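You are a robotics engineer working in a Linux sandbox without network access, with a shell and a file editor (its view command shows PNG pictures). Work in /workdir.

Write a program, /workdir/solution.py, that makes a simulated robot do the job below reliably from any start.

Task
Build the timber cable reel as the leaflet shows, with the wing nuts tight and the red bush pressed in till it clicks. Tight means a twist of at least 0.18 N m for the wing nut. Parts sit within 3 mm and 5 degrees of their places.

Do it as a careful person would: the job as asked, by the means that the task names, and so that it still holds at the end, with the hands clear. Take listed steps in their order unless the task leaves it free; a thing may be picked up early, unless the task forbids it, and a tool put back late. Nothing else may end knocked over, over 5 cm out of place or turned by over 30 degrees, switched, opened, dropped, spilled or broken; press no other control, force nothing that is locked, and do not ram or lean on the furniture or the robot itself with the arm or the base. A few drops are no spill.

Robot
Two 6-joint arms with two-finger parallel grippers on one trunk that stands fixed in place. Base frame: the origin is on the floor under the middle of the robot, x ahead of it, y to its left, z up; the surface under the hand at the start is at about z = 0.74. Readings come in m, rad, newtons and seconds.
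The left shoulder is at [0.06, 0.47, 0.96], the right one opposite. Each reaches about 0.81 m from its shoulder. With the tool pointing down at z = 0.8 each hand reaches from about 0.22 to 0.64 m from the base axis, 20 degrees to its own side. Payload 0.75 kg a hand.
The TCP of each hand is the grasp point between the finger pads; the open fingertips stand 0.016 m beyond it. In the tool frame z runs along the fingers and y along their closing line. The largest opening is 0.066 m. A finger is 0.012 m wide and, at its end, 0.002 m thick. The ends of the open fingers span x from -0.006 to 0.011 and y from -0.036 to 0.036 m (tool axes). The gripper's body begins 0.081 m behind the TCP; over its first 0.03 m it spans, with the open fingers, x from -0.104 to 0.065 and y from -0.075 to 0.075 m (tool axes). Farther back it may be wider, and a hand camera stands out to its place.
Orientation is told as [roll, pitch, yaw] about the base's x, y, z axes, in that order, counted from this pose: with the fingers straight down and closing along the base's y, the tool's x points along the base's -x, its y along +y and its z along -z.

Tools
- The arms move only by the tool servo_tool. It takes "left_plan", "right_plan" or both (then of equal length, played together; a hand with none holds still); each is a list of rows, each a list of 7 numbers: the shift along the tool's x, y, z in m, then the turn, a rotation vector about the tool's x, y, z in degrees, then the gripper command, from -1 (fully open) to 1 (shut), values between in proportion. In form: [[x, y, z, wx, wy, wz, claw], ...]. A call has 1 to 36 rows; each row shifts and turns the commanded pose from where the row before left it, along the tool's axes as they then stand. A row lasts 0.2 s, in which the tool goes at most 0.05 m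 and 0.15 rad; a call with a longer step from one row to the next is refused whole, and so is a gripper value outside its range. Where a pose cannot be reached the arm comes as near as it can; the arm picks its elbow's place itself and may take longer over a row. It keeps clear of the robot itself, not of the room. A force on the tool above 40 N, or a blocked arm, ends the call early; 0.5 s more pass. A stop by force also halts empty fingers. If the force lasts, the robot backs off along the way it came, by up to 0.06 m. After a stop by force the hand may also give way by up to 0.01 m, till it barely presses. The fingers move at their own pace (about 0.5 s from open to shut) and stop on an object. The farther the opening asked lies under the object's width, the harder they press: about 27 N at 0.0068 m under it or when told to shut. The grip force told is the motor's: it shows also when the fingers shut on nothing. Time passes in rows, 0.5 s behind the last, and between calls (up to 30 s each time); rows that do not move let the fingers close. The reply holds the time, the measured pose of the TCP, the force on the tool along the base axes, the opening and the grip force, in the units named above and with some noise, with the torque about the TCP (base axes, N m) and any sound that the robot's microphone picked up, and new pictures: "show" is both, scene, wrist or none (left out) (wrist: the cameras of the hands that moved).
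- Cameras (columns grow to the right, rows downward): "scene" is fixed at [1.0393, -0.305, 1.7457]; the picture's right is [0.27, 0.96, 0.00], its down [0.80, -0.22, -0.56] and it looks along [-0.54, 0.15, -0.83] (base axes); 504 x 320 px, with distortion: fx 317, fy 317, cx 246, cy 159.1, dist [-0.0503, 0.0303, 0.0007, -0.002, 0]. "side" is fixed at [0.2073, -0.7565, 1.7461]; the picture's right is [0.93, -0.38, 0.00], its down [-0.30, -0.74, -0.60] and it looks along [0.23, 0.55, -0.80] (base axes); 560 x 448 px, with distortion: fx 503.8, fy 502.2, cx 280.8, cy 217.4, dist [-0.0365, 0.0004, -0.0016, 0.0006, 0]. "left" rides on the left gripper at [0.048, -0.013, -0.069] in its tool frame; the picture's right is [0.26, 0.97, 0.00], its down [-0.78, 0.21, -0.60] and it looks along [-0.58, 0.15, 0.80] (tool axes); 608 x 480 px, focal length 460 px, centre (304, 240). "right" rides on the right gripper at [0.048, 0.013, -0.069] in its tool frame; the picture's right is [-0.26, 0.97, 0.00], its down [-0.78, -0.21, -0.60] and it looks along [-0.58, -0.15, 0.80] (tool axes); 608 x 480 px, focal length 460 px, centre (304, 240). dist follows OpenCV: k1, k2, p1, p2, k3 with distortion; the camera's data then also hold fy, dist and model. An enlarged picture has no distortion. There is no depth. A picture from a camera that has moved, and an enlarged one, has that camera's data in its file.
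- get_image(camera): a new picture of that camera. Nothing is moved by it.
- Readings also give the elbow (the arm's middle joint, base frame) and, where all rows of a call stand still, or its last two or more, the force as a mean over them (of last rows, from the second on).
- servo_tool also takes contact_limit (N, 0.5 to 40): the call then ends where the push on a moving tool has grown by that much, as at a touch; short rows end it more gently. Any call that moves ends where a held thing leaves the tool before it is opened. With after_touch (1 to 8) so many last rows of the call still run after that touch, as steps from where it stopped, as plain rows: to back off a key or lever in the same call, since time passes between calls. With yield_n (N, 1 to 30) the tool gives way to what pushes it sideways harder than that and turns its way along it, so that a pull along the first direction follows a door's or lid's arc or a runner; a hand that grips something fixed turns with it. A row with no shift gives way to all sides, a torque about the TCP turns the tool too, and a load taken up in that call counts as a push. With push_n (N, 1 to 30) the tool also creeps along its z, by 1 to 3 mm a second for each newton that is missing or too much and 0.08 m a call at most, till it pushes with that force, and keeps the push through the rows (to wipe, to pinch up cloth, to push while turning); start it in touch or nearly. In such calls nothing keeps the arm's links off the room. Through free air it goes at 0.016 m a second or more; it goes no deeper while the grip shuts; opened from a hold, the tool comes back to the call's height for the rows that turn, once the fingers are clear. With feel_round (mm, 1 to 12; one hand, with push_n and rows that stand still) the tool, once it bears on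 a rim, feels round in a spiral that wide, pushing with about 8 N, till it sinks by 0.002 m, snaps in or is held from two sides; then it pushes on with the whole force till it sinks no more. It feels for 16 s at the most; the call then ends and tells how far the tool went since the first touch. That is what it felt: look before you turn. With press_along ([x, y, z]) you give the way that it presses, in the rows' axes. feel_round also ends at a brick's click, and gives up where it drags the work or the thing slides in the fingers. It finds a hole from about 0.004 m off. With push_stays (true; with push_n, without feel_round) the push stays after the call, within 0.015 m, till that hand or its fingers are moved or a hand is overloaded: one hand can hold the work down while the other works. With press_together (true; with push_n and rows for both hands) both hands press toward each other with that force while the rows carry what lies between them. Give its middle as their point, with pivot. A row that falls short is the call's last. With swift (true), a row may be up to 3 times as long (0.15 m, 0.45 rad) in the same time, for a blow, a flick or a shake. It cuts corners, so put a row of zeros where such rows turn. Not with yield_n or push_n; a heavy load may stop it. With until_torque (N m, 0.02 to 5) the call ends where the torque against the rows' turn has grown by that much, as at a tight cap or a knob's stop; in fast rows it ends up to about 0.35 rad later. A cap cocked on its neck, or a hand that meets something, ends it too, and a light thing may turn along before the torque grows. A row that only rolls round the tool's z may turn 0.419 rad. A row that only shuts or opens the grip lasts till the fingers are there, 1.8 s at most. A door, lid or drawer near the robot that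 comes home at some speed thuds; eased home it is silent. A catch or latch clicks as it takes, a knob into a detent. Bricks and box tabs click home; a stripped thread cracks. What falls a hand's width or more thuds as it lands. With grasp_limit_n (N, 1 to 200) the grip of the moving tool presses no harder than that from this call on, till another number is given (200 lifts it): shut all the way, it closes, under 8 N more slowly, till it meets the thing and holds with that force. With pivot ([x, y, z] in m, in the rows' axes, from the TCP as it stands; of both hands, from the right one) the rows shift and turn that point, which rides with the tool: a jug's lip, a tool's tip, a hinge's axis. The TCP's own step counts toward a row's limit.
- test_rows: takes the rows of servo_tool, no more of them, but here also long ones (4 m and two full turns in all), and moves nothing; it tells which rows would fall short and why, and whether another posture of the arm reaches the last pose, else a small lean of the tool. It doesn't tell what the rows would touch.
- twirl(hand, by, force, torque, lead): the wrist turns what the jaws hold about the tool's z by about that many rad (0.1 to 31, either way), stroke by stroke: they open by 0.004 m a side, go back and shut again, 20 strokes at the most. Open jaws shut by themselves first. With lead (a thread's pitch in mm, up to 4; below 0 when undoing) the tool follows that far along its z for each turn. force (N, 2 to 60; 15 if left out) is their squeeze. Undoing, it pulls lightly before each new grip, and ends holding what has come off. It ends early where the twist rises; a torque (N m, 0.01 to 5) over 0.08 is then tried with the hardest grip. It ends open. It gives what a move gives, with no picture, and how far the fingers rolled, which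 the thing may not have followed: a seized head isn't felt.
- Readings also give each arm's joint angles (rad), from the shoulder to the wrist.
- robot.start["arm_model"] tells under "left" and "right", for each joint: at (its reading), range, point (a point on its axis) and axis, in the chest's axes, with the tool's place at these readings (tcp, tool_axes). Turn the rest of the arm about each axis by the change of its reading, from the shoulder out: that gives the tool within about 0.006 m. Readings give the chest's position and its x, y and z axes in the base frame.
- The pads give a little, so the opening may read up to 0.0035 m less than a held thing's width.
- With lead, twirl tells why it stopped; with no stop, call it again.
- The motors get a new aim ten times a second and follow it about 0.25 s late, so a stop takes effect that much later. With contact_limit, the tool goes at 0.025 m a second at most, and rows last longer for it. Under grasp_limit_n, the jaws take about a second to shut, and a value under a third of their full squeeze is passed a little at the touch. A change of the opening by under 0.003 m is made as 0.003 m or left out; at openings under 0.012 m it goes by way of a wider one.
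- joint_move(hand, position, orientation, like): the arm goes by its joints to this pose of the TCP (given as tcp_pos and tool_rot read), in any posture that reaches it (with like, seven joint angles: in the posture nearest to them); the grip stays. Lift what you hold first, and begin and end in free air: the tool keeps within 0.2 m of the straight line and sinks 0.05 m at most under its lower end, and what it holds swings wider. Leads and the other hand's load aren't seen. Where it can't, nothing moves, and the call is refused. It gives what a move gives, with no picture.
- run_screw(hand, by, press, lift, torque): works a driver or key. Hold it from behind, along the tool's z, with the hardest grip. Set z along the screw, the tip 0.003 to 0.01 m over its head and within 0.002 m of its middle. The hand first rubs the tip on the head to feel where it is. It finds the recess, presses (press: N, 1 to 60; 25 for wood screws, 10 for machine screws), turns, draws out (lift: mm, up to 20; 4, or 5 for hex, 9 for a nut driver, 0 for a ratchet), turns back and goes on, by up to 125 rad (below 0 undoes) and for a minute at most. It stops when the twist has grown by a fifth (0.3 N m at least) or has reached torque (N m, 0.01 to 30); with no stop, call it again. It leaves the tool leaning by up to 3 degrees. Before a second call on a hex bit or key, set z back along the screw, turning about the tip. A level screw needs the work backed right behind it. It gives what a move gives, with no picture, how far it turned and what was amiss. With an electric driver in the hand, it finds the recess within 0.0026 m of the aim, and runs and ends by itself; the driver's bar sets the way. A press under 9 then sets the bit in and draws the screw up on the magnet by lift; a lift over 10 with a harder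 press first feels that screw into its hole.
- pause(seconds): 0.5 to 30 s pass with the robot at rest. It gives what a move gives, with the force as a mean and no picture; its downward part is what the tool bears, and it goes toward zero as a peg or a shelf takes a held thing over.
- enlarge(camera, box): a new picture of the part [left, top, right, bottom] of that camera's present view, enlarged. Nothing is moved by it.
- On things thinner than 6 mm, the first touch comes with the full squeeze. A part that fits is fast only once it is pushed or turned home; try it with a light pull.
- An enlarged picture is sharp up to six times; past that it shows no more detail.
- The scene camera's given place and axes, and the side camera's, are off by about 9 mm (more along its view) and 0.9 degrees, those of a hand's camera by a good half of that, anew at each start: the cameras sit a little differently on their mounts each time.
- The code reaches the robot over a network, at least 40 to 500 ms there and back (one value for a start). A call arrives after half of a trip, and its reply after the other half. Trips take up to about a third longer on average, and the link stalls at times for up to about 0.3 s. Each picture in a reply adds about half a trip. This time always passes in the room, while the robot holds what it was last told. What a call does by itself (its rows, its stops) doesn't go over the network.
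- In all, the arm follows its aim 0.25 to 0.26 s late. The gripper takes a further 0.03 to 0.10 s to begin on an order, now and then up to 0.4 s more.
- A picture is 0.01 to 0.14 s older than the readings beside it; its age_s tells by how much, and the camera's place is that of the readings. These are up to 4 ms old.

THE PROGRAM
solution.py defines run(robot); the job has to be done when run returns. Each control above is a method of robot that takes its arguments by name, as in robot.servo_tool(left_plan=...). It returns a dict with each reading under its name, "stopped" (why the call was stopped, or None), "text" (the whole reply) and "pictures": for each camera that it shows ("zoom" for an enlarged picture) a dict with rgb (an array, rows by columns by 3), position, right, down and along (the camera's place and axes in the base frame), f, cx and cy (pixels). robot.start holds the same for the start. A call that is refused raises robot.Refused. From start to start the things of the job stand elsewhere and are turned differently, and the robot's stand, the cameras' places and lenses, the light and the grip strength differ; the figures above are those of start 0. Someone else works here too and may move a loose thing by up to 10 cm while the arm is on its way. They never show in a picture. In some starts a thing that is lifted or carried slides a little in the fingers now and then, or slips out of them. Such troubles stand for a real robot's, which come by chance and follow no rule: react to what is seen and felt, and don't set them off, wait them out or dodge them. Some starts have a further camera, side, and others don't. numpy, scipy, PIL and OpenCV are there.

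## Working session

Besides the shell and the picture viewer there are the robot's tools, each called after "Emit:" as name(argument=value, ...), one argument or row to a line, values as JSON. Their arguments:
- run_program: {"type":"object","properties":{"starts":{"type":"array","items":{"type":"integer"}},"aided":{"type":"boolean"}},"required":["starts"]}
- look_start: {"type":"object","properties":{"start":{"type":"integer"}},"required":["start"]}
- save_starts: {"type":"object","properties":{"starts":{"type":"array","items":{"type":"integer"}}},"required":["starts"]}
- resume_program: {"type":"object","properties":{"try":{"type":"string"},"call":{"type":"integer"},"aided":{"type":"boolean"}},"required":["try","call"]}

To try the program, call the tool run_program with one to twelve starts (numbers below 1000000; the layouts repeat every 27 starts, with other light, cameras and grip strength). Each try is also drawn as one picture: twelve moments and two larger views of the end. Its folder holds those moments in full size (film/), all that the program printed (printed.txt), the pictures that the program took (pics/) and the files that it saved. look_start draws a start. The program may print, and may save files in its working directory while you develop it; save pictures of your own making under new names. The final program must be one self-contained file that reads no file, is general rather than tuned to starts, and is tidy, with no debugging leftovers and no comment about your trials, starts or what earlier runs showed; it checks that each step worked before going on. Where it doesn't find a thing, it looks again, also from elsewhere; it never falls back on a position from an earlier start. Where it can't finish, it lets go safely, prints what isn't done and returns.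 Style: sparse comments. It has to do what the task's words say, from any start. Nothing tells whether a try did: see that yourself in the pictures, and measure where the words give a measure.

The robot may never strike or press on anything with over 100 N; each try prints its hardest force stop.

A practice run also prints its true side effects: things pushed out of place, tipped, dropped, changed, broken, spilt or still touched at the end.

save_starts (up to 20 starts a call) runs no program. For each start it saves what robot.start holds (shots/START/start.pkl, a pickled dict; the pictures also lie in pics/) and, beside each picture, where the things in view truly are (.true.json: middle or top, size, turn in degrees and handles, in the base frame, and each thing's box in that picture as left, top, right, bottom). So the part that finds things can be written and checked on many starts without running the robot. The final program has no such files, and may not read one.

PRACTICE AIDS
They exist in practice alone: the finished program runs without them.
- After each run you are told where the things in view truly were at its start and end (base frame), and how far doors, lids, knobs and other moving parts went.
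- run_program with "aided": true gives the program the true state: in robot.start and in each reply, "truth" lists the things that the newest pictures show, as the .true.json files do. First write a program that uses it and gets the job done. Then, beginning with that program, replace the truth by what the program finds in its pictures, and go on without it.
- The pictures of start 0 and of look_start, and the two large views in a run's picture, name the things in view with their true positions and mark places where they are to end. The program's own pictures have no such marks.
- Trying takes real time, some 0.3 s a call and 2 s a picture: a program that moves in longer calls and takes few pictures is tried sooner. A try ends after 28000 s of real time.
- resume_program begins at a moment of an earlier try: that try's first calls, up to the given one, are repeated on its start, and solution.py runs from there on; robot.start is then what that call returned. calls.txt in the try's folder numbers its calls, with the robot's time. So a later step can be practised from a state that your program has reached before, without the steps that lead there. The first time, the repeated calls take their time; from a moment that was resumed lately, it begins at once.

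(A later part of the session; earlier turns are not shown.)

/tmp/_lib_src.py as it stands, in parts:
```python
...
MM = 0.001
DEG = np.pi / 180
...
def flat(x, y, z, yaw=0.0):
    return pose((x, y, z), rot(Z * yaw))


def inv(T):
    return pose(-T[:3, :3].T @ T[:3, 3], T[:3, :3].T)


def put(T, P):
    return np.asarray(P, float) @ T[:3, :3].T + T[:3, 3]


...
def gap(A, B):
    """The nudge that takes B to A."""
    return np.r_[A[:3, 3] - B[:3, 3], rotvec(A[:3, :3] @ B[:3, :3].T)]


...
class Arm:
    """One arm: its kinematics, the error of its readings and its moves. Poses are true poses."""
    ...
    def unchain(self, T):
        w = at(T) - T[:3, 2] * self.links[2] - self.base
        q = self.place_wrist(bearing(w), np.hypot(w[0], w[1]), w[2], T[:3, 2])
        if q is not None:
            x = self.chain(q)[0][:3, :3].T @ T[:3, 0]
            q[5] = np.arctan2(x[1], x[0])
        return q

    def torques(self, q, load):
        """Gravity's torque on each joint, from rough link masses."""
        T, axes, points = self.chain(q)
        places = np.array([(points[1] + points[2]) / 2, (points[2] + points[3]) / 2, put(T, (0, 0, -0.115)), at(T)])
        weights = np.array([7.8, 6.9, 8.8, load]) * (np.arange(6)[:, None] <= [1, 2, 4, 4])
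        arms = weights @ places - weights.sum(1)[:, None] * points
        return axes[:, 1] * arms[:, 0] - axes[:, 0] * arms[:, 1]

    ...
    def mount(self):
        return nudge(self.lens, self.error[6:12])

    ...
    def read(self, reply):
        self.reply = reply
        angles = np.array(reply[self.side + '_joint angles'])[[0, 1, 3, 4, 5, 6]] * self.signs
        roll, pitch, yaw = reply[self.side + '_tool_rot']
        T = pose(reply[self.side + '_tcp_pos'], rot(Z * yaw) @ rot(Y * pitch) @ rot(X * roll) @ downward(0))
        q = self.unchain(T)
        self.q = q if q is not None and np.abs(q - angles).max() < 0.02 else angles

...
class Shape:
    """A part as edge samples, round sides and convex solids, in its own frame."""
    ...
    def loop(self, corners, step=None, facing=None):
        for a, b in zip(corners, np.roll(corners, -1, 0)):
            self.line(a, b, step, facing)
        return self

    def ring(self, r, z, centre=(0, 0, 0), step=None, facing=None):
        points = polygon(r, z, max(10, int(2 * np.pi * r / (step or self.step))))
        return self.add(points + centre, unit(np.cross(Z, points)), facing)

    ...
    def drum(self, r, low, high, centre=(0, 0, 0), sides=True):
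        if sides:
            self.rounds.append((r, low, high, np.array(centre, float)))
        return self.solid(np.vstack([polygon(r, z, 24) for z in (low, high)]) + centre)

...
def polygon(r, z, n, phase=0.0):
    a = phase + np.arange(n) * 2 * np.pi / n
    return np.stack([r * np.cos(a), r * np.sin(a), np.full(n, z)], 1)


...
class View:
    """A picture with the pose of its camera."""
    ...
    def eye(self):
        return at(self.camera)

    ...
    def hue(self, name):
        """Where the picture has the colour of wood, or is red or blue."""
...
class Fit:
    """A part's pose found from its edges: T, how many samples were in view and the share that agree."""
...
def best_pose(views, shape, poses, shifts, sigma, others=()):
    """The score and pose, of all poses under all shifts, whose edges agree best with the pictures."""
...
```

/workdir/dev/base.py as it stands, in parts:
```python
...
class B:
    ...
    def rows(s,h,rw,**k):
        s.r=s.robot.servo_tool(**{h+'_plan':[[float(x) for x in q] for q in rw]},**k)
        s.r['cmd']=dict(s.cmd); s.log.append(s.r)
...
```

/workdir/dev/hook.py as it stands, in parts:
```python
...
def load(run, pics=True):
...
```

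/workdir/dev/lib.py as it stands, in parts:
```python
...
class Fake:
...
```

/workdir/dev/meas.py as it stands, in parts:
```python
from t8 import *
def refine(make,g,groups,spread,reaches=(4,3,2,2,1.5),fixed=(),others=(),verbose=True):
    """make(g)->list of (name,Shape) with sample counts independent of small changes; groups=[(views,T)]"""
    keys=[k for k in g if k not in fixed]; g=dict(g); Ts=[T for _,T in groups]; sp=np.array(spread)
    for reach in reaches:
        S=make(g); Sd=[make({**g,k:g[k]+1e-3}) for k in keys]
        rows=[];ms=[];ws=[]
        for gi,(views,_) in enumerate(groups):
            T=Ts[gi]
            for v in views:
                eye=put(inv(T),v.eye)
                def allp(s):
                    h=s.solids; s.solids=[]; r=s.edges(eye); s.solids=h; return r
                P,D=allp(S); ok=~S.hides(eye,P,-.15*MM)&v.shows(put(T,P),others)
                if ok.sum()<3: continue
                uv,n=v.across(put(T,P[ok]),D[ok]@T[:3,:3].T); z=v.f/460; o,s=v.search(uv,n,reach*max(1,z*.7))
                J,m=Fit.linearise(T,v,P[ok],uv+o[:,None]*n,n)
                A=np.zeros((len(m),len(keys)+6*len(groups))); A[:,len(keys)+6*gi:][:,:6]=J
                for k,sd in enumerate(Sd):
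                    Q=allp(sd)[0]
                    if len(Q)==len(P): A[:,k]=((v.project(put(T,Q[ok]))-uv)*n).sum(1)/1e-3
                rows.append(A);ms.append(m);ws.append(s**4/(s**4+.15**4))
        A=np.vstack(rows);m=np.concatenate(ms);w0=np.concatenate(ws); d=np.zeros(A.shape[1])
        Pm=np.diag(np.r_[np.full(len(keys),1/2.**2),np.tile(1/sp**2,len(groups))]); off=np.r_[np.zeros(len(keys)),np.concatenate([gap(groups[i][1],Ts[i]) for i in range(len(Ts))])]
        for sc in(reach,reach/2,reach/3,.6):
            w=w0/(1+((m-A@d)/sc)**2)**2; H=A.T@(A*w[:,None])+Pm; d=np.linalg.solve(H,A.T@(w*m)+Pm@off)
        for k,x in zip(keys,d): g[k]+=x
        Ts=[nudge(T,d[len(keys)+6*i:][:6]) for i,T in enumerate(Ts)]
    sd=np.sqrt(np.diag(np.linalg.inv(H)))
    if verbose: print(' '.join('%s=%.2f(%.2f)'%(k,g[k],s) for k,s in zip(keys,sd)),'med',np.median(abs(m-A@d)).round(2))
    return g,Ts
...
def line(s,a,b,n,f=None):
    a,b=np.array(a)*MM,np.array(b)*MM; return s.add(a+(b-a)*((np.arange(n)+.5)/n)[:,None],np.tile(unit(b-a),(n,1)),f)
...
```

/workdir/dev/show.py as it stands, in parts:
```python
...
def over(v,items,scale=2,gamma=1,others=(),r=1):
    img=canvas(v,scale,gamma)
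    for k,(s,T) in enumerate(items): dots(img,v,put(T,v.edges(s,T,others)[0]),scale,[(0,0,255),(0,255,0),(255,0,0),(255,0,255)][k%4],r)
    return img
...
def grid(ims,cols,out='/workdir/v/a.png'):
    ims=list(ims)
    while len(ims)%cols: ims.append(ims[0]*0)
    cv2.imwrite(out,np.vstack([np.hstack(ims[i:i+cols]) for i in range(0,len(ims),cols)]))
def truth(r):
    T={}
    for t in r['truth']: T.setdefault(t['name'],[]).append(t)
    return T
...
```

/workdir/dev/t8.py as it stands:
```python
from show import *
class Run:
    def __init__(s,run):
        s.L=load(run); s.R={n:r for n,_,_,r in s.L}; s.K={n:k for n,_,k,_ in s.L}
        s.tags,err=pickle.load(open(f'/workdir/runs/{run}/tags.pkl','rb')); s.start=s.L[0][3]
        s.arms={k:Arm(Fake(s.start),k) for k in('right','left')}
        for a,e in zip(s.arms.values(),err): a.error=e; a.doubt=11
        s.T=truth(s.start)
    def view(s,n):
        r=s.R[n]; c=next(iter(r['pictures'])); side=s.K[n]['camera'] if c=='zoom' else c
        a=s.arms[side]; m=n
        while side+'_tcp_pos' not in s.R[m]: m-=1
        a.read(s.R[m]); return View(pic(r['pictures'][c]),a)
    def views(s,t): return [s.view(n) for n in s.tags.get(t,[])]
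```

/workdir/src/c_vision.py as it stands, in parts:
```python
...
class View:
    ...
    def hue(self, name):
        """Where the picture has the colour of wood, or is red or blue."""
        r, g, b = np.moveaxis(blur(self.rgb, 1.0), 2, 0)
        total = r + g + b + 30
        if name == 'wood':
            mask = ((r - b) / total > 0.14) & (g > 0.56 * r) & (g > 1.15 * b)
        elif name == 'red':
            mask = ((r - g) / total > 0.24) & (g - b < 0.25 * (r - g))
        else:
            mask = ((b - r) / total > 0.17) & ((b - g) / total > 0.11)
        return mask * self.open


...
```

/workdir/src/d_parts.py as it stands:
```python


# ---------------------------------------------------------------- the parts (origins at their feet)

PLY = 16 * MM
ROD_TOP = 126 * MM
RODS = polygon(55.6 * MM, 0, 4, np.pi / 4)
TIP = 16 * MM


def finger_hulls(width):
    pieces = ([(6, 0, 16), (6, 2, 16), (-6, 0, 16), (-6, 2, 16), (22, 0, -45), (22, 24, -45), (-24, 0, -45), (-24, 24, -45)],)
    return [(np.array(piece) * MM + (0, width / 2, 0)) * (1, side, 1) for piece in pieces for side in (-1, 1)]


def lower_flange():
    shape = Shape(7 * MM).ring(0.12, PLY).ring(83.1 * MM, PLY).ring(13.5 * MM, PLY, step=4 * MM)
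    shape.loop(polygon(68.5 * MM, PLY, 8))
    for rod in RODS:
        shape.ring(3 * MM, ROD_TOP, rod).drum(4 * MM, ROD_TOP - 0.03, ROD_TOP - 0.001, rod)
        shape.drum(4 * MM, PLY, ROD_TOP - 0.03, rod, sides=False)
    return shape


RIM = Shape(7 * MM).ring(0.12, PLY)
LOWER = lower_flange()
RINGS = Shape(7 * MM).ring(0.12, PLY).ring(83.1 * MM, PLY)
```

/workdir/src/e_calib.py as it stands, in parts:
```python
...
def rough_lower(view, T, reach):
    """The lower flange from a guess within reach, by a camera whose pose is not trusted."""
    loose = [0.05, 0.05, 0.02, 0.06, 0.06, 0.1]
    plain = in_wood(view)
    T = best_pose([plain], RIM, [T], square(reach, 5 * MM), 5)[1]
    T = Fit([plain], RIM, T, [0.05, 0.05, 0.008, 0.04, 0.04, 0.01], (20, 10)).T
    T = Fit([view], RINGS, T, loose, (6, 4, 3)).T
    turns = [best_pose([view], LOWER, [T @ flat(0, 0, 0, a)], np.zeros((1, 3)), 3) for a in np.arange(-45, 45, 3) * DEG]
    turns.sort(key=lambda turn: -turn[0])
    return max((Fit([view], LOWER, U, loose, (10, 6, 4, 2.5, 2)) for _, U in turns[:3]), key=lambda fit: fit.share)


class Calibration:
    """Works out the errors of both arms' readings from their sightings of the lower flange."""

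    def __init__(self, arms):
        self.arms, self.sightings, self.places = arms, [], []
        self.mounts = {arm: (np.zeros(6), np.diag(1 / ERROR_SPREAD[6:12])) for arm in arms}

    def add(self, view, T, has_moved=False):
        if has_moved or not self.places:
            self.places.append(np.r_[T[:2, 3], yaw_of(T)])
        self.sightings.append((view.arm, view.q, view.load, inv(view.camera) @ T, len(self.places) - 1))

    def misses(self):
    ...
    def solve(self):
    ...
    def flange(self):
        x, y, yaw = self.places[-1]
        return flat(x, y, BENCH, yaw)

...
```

View /workdir/v/a.png

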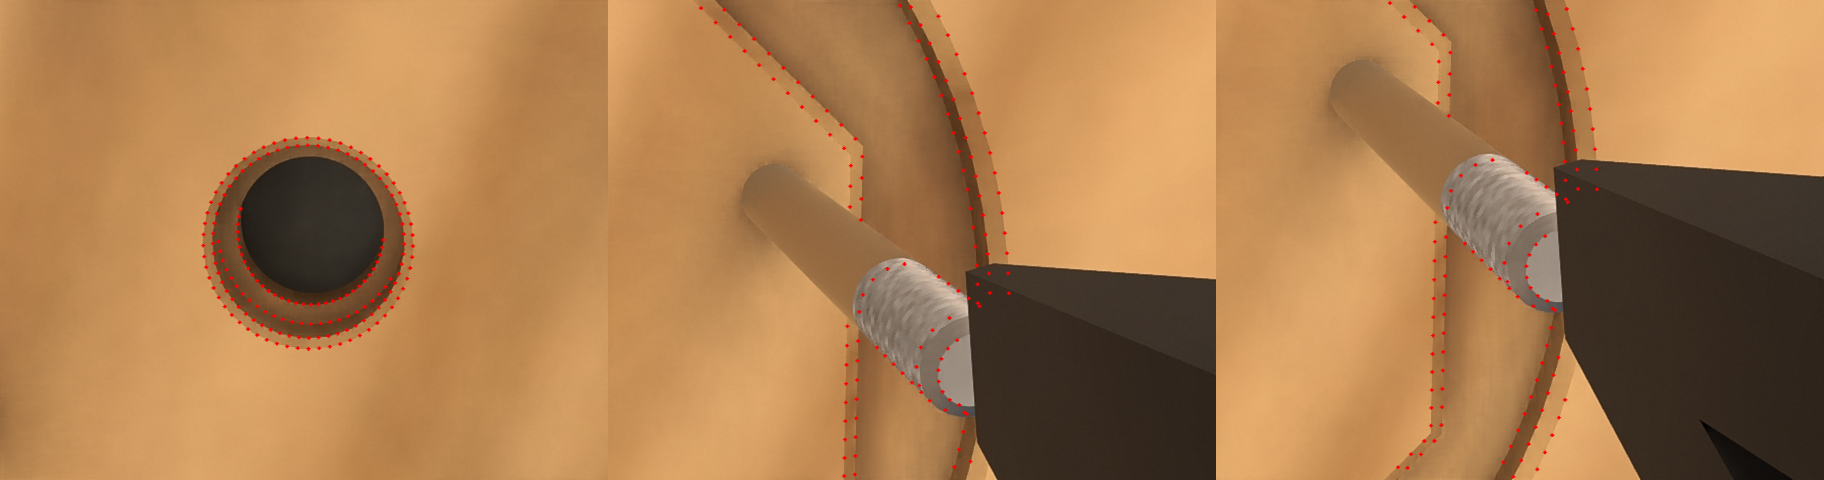

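```bash
cd /workdir; python3 - <<'E'
s=open('src/d_parts.py').read()
a=s.index('def lower_flange')
s=s[:a]+'''def octagon(apothem, z):
    return polygon(apothem / np.cos(np.pi / 8), z, 8)


def lower_flange():
    shape = Shape(7 * MM).ring(RIM_RADIUS, PLY, step=4 * MM).ring(83.3 * MM, PLY).loop(octagon(61.9 * MM, PLY))
    shape.ring(81.4 * MM, 13.8 * MM, facing=(-1, 0.7)).ring(81.4 * MM, FLOOR, facing=(-1, -0.15))
    shape.loop(octagon(63.8 * MM, 13.8 * MM), facing=(1, 0.7)).loop(octagon(63.8 * MM, FLOOR), facing=(1, -0.15))
    shape.ring(14.5 * MM, PLY, step=4 * MM).ring(10.4 * MM, FLOOR, step=4 * MM, facing=(-1, 0))
    for rod in RODS:
        shape.ring(2.8 * MM, ROD_TOP, rod, 1.2 * MM).drum(3.9 * MM, 99 * MM, 123 * MM, rod)
        shape.drum(3.9 * MM, PLY, 99 * MM, rod, sides=False)
    return shape


RIM = Shape(5 * MM).ring(RIM_RADIUS, PLY)
LOWER = lower_flange()
'''
s=s.replace("RODS = polygon(55.6 * MM","FLOOR = 7 * MM\nRIM_RADIUS = 120.25 * MM\nRODS = polygon(56 * MM")
open('src/d_parts.py','w').write(s)
s=open('src/e_calib.py').read()
a=s.index('    T = Fit([view], RINGS'); b=s.index('class Calibration')
s=s[:a]+'''    T = Fit([view], RIM, T, loose, (4, 2)).T
    turns = [best_pose([view], LOWER, [T @ flat(0, 0, 0, a)], np.zeros((1, 3)), 3) for a in np.arange(-45, 45, 2) * DEG]
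    U = max(turns, key=lambda turn: turn[0])[1]
    starts = [(U @ flat(0, 0, 0, a), reaches) for a in (0, -0.04, 0.04) for reaches in ((3, 2, 2), (10, 6, 4, 2.5, 2))]
    return max((Fit([view], LOWER, U, loose, reaches) for U, reaches in starts), key=lambda fit: fit.share)


'''+s[b:]
open('src/e_calib.py','w').write(s)
E
cd dev; cat > cal2.py <<'E'
from t8 import *
out={}
for run in ['007_start4','007_start6','007_start13','007_start15','008_start0','008_start4','008_start15','008_start22']:
    L=load(run); t=truth(L[0][3])['lower flange'][0]; F=flat(*t['centre'][:2],.74,t['yaw']*DEG)
    arms=[Arm(Fake(L[0][3]),s) for s in('right','left')]; cal=Calibration(arms); sh=[]
    ns=None
    if run[:3]=='008': tg=pickle.load(open(f'../runs/{run}/tags.pkl','rb'))[0]; ns=tg['cal']+tg['flange']
    for a in arms:
        a.doubt=31
        for n,name,k,r in L[1:]:
            if a.side not in r['pictures'] or (ns and n not in ns) or (not ns and len(k[a.side+'_plan'])==6): continue
            a.read(r); v=View(pic(r['pictures'][a.side]),a); f=rough_lower(v,F,.05); sh.append(f.share)
            if f.share>.68: cal.add(v,f.T)
    cal.solve(); cal.solve(); M=cal.misses()
    print(run,'bad',sum(s<.68 for s in sh),'/',len(sh),'med %.2f'%np.median(sh),'rms',np.sqrt((M**2).mean(0)),'F',gap(cal.flange(),F)[:2]*1e3)
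    for a in arms: print('   ',np.round(a.error*1e3,1))
    out[run]=[a.error for a in arms],cal.flange()
pickle.dump(out,open('cal2.pkl','wb'))
E
python3 cal2.py
```

```text
007_start4 bad 7 / 49 med 0.90 rms [0.81 0.72 0.32 0.58 0.94 0.35] F [-3.12  1.46]
    [  9.7   1.8  -3.4 -13.7  10.3  32.4   2.3  -1.1  -9.3  -5.3  -4.9   1.8  -0.1   0.9   2.1   1.8]
    [ -6.    5.8  -5.4  26.2  23.7 -33.2  -4.4   5.1   1.7   7.1  -4.4  -2.   -0.1   0.2   1.2  -0.7]
007_start6 bad 4 / 45 med 0.87 rms [0.9  0.73 0.38 0.63 1.09 0.43] F [2.96 0.66]
    [ -3.4   2.9  -3.6  12.6 -12.5  23.5  -5.5  -3.3  10.2  -5.7   0.2   1.4  -0.    0.6  -1.4  -0.5]
    [  5.9  -2.5   4.8  -9.7 -13.   51.2   4.5   2.8  -5.5   2.6  11.2   1.7   0.   -0.3  -0.6  -2.3]
007_start13 bad 7 / 45 med 0.79 rms [0.41 0.52 0.43 0.57 0.41 0.37] F [-0.37 -0.82]
    [ 17.2   1.5   1.4 -46.4  -6.3  28.7   0.   -0.6  -0.4  -2.5  -1.9   1.5  -0.3   0.3   0.8   0.1]
    [-11.8   3.7  -0.3  29.9  -6.3   9.7   0.    0.3   0.2   7.  -15.5   0.5  -0.2  -0.2  -1.   -2.8]
007_start15 bad 9 / 48 med 0.87 rms [0.66 0.67 0.39 0.9  0.88 0.43] F [4.2  0.09]
    [ -2.8  -2.5  -3.4  11.3 -15.6 -12.8   1.4   0.2  -0.3   2.    1.2  -0.6   0.5   2.3   6.6   1.8]
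    [  3.4  -2.1  -7.  -16.9  -8.6 -17.    6.   -3.   -2.3   5.4  -0.1  -0.7   0.6  -0.4   4.3   1.4]
008_start0 bad 3 / 19 med 0.89 rms [0.75 0.5  0.45 0.37 0.66 1.48] F [-4.89  3.45]
    [ 11.6  -0.1   1.5 -11.8  10.   21.1  -2.3   2.1   3.6   1.1  -4.9   0.7  -0.3  -0.5  -1.1  -0.9]
    [ 17.3   0.8  -1.  -15.7  64.6 -21.8   4.8   3.3  -2.2  -7.7   7.5  -1.6   0.1  -0.6   3.3  -3.4]
008_start4 bad 5 / 19 med 0.88 rms [0.47 0.48 0.25 0.87 0.55 2.29] F [ 0.92 -1.99]
    [  0.6   2.6  -3.4 -14.    9.7  32.9   2.3  -1.4  -9.3  -6.2  -5.4   1.8  -0.2  -0.7   0.7   0.3]
    [ -4.5  15.  -14.1  27.3  19.4 -25.7   0.    5.1   4.8   5.2 -16.4  -1.8  -1.4  -0.8  -8.3  -0.8]
008_start15 bad 6 / 19 med 0.87 rms [0.33 0.52 0.47 0.84 1.05 0.34] F [4.73 0.66]
    [ -2.4  -0.4  -5.5  11.  -16.1  -9.8   0.8   0.8  -0.5   4.1   1.9  -0.6  -0.1   4.    4.5  -1.4]
    [  4.9  -7.   -1.1 -17.5  -9.  -14.9   5.8  -3.1  -0.9   3.   -1.2  -0.5   0.5  -2.7   2.8   0.4]
008_start22 bad 5 / 19 med 0.74 rms [0.89 1.13 1.24 2.14 2.1  2.45] F [ 2.77 -6.25]
    [  9.7  -2.7   4.3 -60.2  -6.7 -36.1   7.3  -2.2  -2.6  -1.   -2.7  -1.4   0.1  -0.6   3.2  -0.1]
    [-11.5  19.8 -16.4  48.1 -17.   51.9  -6.9  -1.3  11.3   0.2  -5.6   3.1  -1.3   1.2  -1.9   0. ]
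```

```bash
cd /workdir/dev; cat > cal3.py <<'E'
from t8 import *
ims=[]
for run in ['008_start4','008_start15','008_start22']:
    r=Run(run); F=pickle.load(open('cal2.pkl','rb'))[run][1]
    for a in r.arms.values(): a.error=np.zeros(16); a.doubt=31
    for v in r.views('cal'):
        f=rough_lower(v,F,.05)
        if f.share<.68: 
            i=over(v,[(LOWER,f.T)],1); i[v.hue('wood')>0,0]=200; ims.append(i[:340])
print(len(ims)); grid(ims[:12],3)
E
python3 cal3.py
```

```text
15
```

View /workdir/v/a.png

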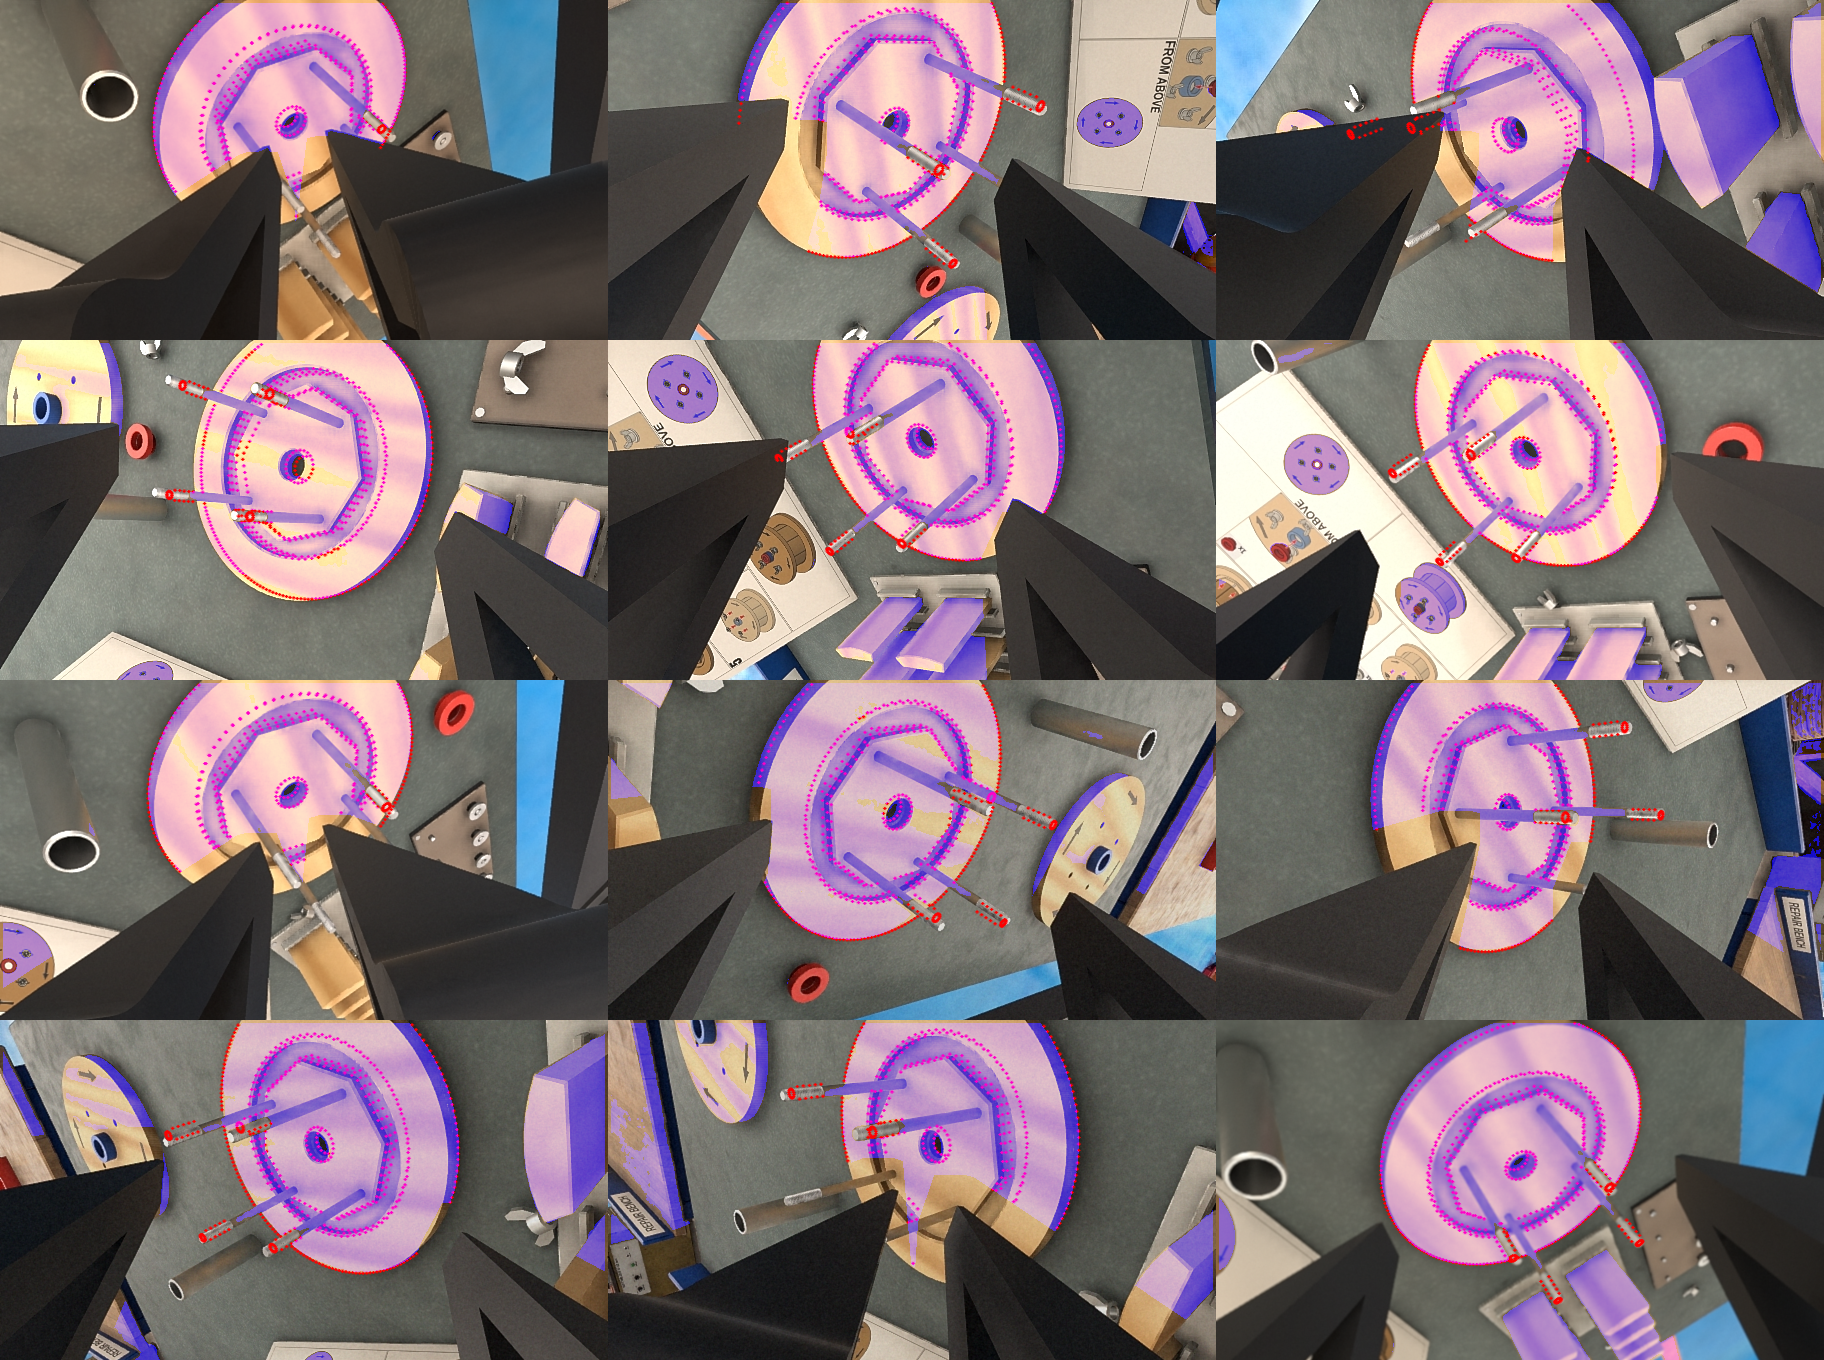

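```bash
cd /workdir; python3 - <<'E'
s=open('src/d_parts.py').read()
s=s.replace("LOWER = lower_flange()","OUTLINE = Shape(5 * MM).ring(RIM_RADIUS, PLY, facing=(-1, 0)).ring(RIM_RADIUS, 0.5 * MM, facing=(1, 0))\nLOWER = lower_flange()")
open('src/d_parts.py','w').write(s)
s=open('src/e_calib.py').read()
s=s.replace("best_pose([plain], RIM,","best_pose([plain], OUTLINE,").replace("Fit([plain], RIM, T, [0.05, 0.05, 0.008, 0.04, 0.04, 0.01], (20, 10))","Fit([plain], OUTLINE, T, [0.05, 0.05, 0.015, 0.04, 0.04, 0.01], (20, 10, 5))")
s=s.replace("Fit([view], RIM, T, loose, (4, 2))","Fit([view], RIM, T, loose, (5, 3, 2))")
open('src/e_calib.py','w').write(s)
s=open('src/c_vision.py').read()
s=s.replace("((r - b) / total > 0.14) & (g > 0.56 * r) & (g > 1.15 * b)","((r - b) / total > np.where(r > 215, 0.085, 0.12)) & (g > 0.56 * r) & (g > 1.15 * b)")
open('src/c_vision.py','w').write(s)
E
cd dev; python3 cal2.py | grep bad; python3 cal3.py
```

```text
007_start4 bad 0 / 49 med 0.91 rms [0.47 0.56 0.35 0.21 0.34 0.21] F [-3.15  1.42]
007_start6 bad 0 / 45 med 0.88 rms [0.51 0.45 0.38 0.3  0.35 0.18] F [3.   0.71]
007_start13 bad 0 / 45 med 0.83 rms [0.46 0.52 0.46 0.63 0.39 0.41] F [-0.34 -0.92]
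007_start15 bad 0 / 48 med 0.89 rms [0.65 0.68 0.41 0.94 0.83 0.46] F [ 4.34 -0.35]
008_start0 bad 1 / 19 med 0.89 rms [ 0.83  0.73  0.66  0.32  0.37 36.44] F [-5.19  3.09]
008_start4 bad 1 / 19 med 0.89 rms [0.4  0.31 0.22 0.28 0.49 0.21] F [-2.79  1.66]
008_start15 bad 0 / 19 med 0.88 rms [0.36 0.54 0.39 0.95 1.02 0.54] F [ 4.89 -0.08]
008_start22 bad 1 / 19 med 0.84 rms [0.32 0.49 0.45 0.92 0.66 0.83] F [-0.94  0.28]
2
```

View /workdir/v/a.png

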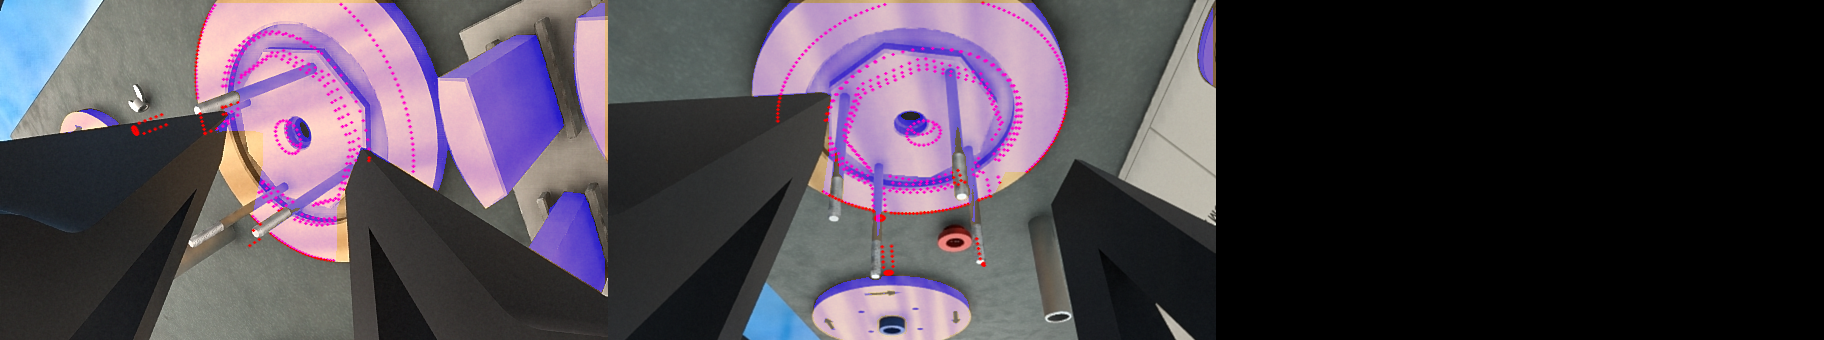

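```bash
cd /workdir/dev; cat > cal4.py <<'E'
from t8 import *
C=pickle.load(open('cal2.pkl','rb'))
for run in ['007_start15','007_start13']:
    L=load(run); F=C[run][1]
    for side,e in zip(('right','left'),C[run][0]):
        a=Arm(Fake(L[0][3]),side); a.error=e; a.doubt=31; rows=[]
        for n,name,k,r in L[1:]:
            if a.side not in r['pictures'] or len(k[a.side+'_plan'])==6: continue
            a.read(r); v=View(pic(r['pictures'][a.side]),a); f=Fit([v],LOWER,F,[.01]*3+[.03]*3,(3,2,2))
            Tm=F@inv(f.T)@a.tool; dq=a.unchain(Tm)-a.q
            rows.append(np.r_[dq*1e3,a.q,a.torques(a.q,0)])
        A=np.array(rows); A[:,:6]-=A[:,:6].mean(0)
        print(run,side,'sd',A[:,:6].std(0))
        for j in range(6):
            q=A[:,6+j]; B=np.c_[np.ones(len(A)),np.sin(q),np.cos(q)]; c=np.linalg.lstsq(B,A[:,j],rcond=None)[0]
            B2=np.c_[np.ones(len(A)),np.sin(A[:,11]),np.cos(A[:,11])]; c2=np.linalg.lstsq(B2,A[:,j],rcond=None)[0]
            print('  ',j,'own %.1f'%(A[:,j]-B@c).std(),'roll %.1f'%(A[:,j]-B2@c2).std(),'tau corr %.2f'%(np.corrcoef(A[:,12+j],A[:,j])[0,1] if 0<j<5 else 0))
E
python3 cal4.py
```

```text
007_start15 right sd [2.52 4.69 5.86 3.79 5.15 3.43]
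   0 own 2.0 roll 2.3 tau corr 0.00
   1 own 4.4 roll 4.4 tau corr 0.07
   2 own 5.4 roll 4.4 tau corr 0.29
   3 own 2.9 roll 3.4 tau corr 0.62
   4 own 5.1 roll 4.3 tau corr -0.12
   5 own 3.2 roll 3.2 tau corr 0.00
007_start15 left sd [ 1.03  4.62 10.73  3.5   4.26  4.58]
   0 own 0.8 roll 1.0 tau corr 0.00
   1 own 2.9 roll 4.6 tau corr -0.47
   2 own 6.4 roll 10.5 tau corr -0.28
   3 own 3.1 roll 2.8 tau corr 0.37
   4 own 3.9 roll 4.0 tau corr 0.32
   5 own 3.6 roll 3.6 tau corr 0.00
007_start13 right sd [2.15 3.66 5.22 2.73 3.77 4.23]
   0 own 1.4 roll 2.1 tau corr 0.00
   1 own 3.6 roll 3.6 tau corr -0.10
   2 own 5.2 roll 5.2 tau corr -0.07
   3 own 2.0 roll 2.7 tau corr 0.65
   4 own 3.7 roll 3.7 tau corr 0.27
   5 own 3.9 roll 3.9 tau corr 0.00
007_start13 left sd [1.66 3.46 6.19 4.58 3.84 5.93]
   0 own 0.9 roll 1.6 tau corr 0.00
   1 own 2.8 roll 3.2 tau corr 0.49
   2 own 3.8 roll 5.8 tau corr 0.40
   3 own 3.1 roll 4.5 tau corr 0.69
   4 own 2.9 roll 3.7 tau corr -0.49
   5 own 5.9 roll 5.9 tau corr 0.00
```

```bash
cd /workdir/dev; python3 - <<'E'
s=open('meas.py').read()
s=s.replace("                eye=put(inv(T),v.eye)\n","                eye=put(inv(T),v.eye)\n                if perview: S=make(g,v); Sd=[make({**g,k:g[k]+1e-3},v) for k in keys]\n")
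s=s.replace("        S=make(g); Sd=[make({**g,k:g[k]+1e-3}) for k in keys]\n        rows","        if not perview: S=make(g); Sd=[make({**g,k:g[k]+1e-3}) for k in keys]\n        rows").replace("verbose=True):","verbose=True,perview=False):")
open('meas.py','w').write(s)
E
cat > m_fin.py <<'E'
from meas import *
def make(g,v):
    s=Shape(2*MM); h=v.width/2/MM+g['h0']
    for sg in(1,-1):
        P=lambda x,y,z:(x,sg*(h+y),z)
        L=38
        inner=sg*v.eye[1]<h*MM
        if inner: line(s,P(g['xa']-.7,0,g['z']),P(g['xb']+.7,0,g['z']),10); line(s,P(g['xb']-g['kb']*.01,0,g['z']-1),P(g['xb']-g['kb']*L/100,g['kby']*L/100,g['z']-L),30)
        else: line(s,P(g['xa']+g['ka']*.01,0,g['z']-1),P(g['xa']+g['ka']*.3,g['kiy']*.3,g['z']-30),30)
        line(s,P(g['xa'],.4,g['z']),P(g['xa'],g['t']-.4,g['z']),3)
        line(s,P(g['xa']+g['ka']*.01,g['t']+g['kay']*.01,g['z']-1),P(g['xa']+g['ka']*.3,g['t']+g['kay']*.3,g['z']-30),30)
    return s
C=pickle.load(open('cal2.pkl','rb')); groups=[]; names=[]
for run in C:
    if run=='008_start0': continue
    L=load(run)
    for side,e in zip(('right','left'),C[run][0]):
        a=Arm(Fake(L[0][3]),side); a.error=e; vs=[]
        for n,name,k,r in L[1:]:
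            if side in r['pictures'] and side+'_width' in r and len(vs)<8:
                a.read(r); v=View(pic(r['pictures'][side]),a); v.camera=a.mount(); v.open=v.inside; v.soft*=1.5; vs.append(v)
        groups.append((vs,np.eye(4))); names.append(run+side)
g=dict(h0=0,xa=6,xb=-6,z=16,t=2,kb=40,kby=3,ka=25,kay=42,kiy=3)
if __name__=='__main__':
    g,Ts=refine(make,g,groups,[.0005,.0005,.001,.002,.002,.004],(25,20,12,8,5,3,2,2,2),perview=True)
    for n,T in zip(names,Ts): print(n,gap(T,np.eye(4))*1e3)
    grid([over(v,[(make(g,v),Ts[k])],1,.6)[60:400] for k in(8,9,13) for v in groups[k][0][1:6:2]],3)
E
python3 m_fin.py
```

```text
h0=-0.10(0.02) xa=8.68(0.14) xb=-0.84(0.14) z=15.52(0.27) t=1.64(0.03) kb=51.03(0.31) kby=14.69(0.13) ka=19.82(0.12) kay=44.45(0.32) kiy=1.34(0.15) med 0.2
007_start4right [-0.04  0.25 -0.08 -0.43  0.49  0.83]
007_start4left [ 0.09 -0.34 -0.44 -5.58 -2.14 -0.77]
007_start6right [-0.16  0.1  -0.14  5.97 -0.83  3.69]
007_start6left [ 0.09 -0.32 -0.6  -1.09 -0.16 -2.7 ]
007_start13right [-0.31  0.2   0.1   1.51  1.12 -2.42]
007_start13left [ -0.17  -0.15  -0.27  -1.74   0.2  -10.83]
007_start15right [ 0.48 -0.24  0.49 -2.51 -0.07 -2.07]
007_start15left [ 0.   -0.19 -0.29  5.41  0.22  4.37]
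008_start4right [-0.03  0.15  0.18  0.14 -0.22  1.07]
008_start4left [ 0.1  -0.12 -0.16  0.96  0.2   2.5 ]
008_start15right [-0.09  0.05  0.35 -0.36 -0.06 -1.49]
008_start15left [ 0.17 -0.64 -0.13 -1.15 -0.19  0.9 ]
008_start22right [-0.63  0.1   1.11 -1.22  1.42  1.38]
008_start22left [ 0.48 -0.72 -0.09 -4.83 -0.44  1.78]
```

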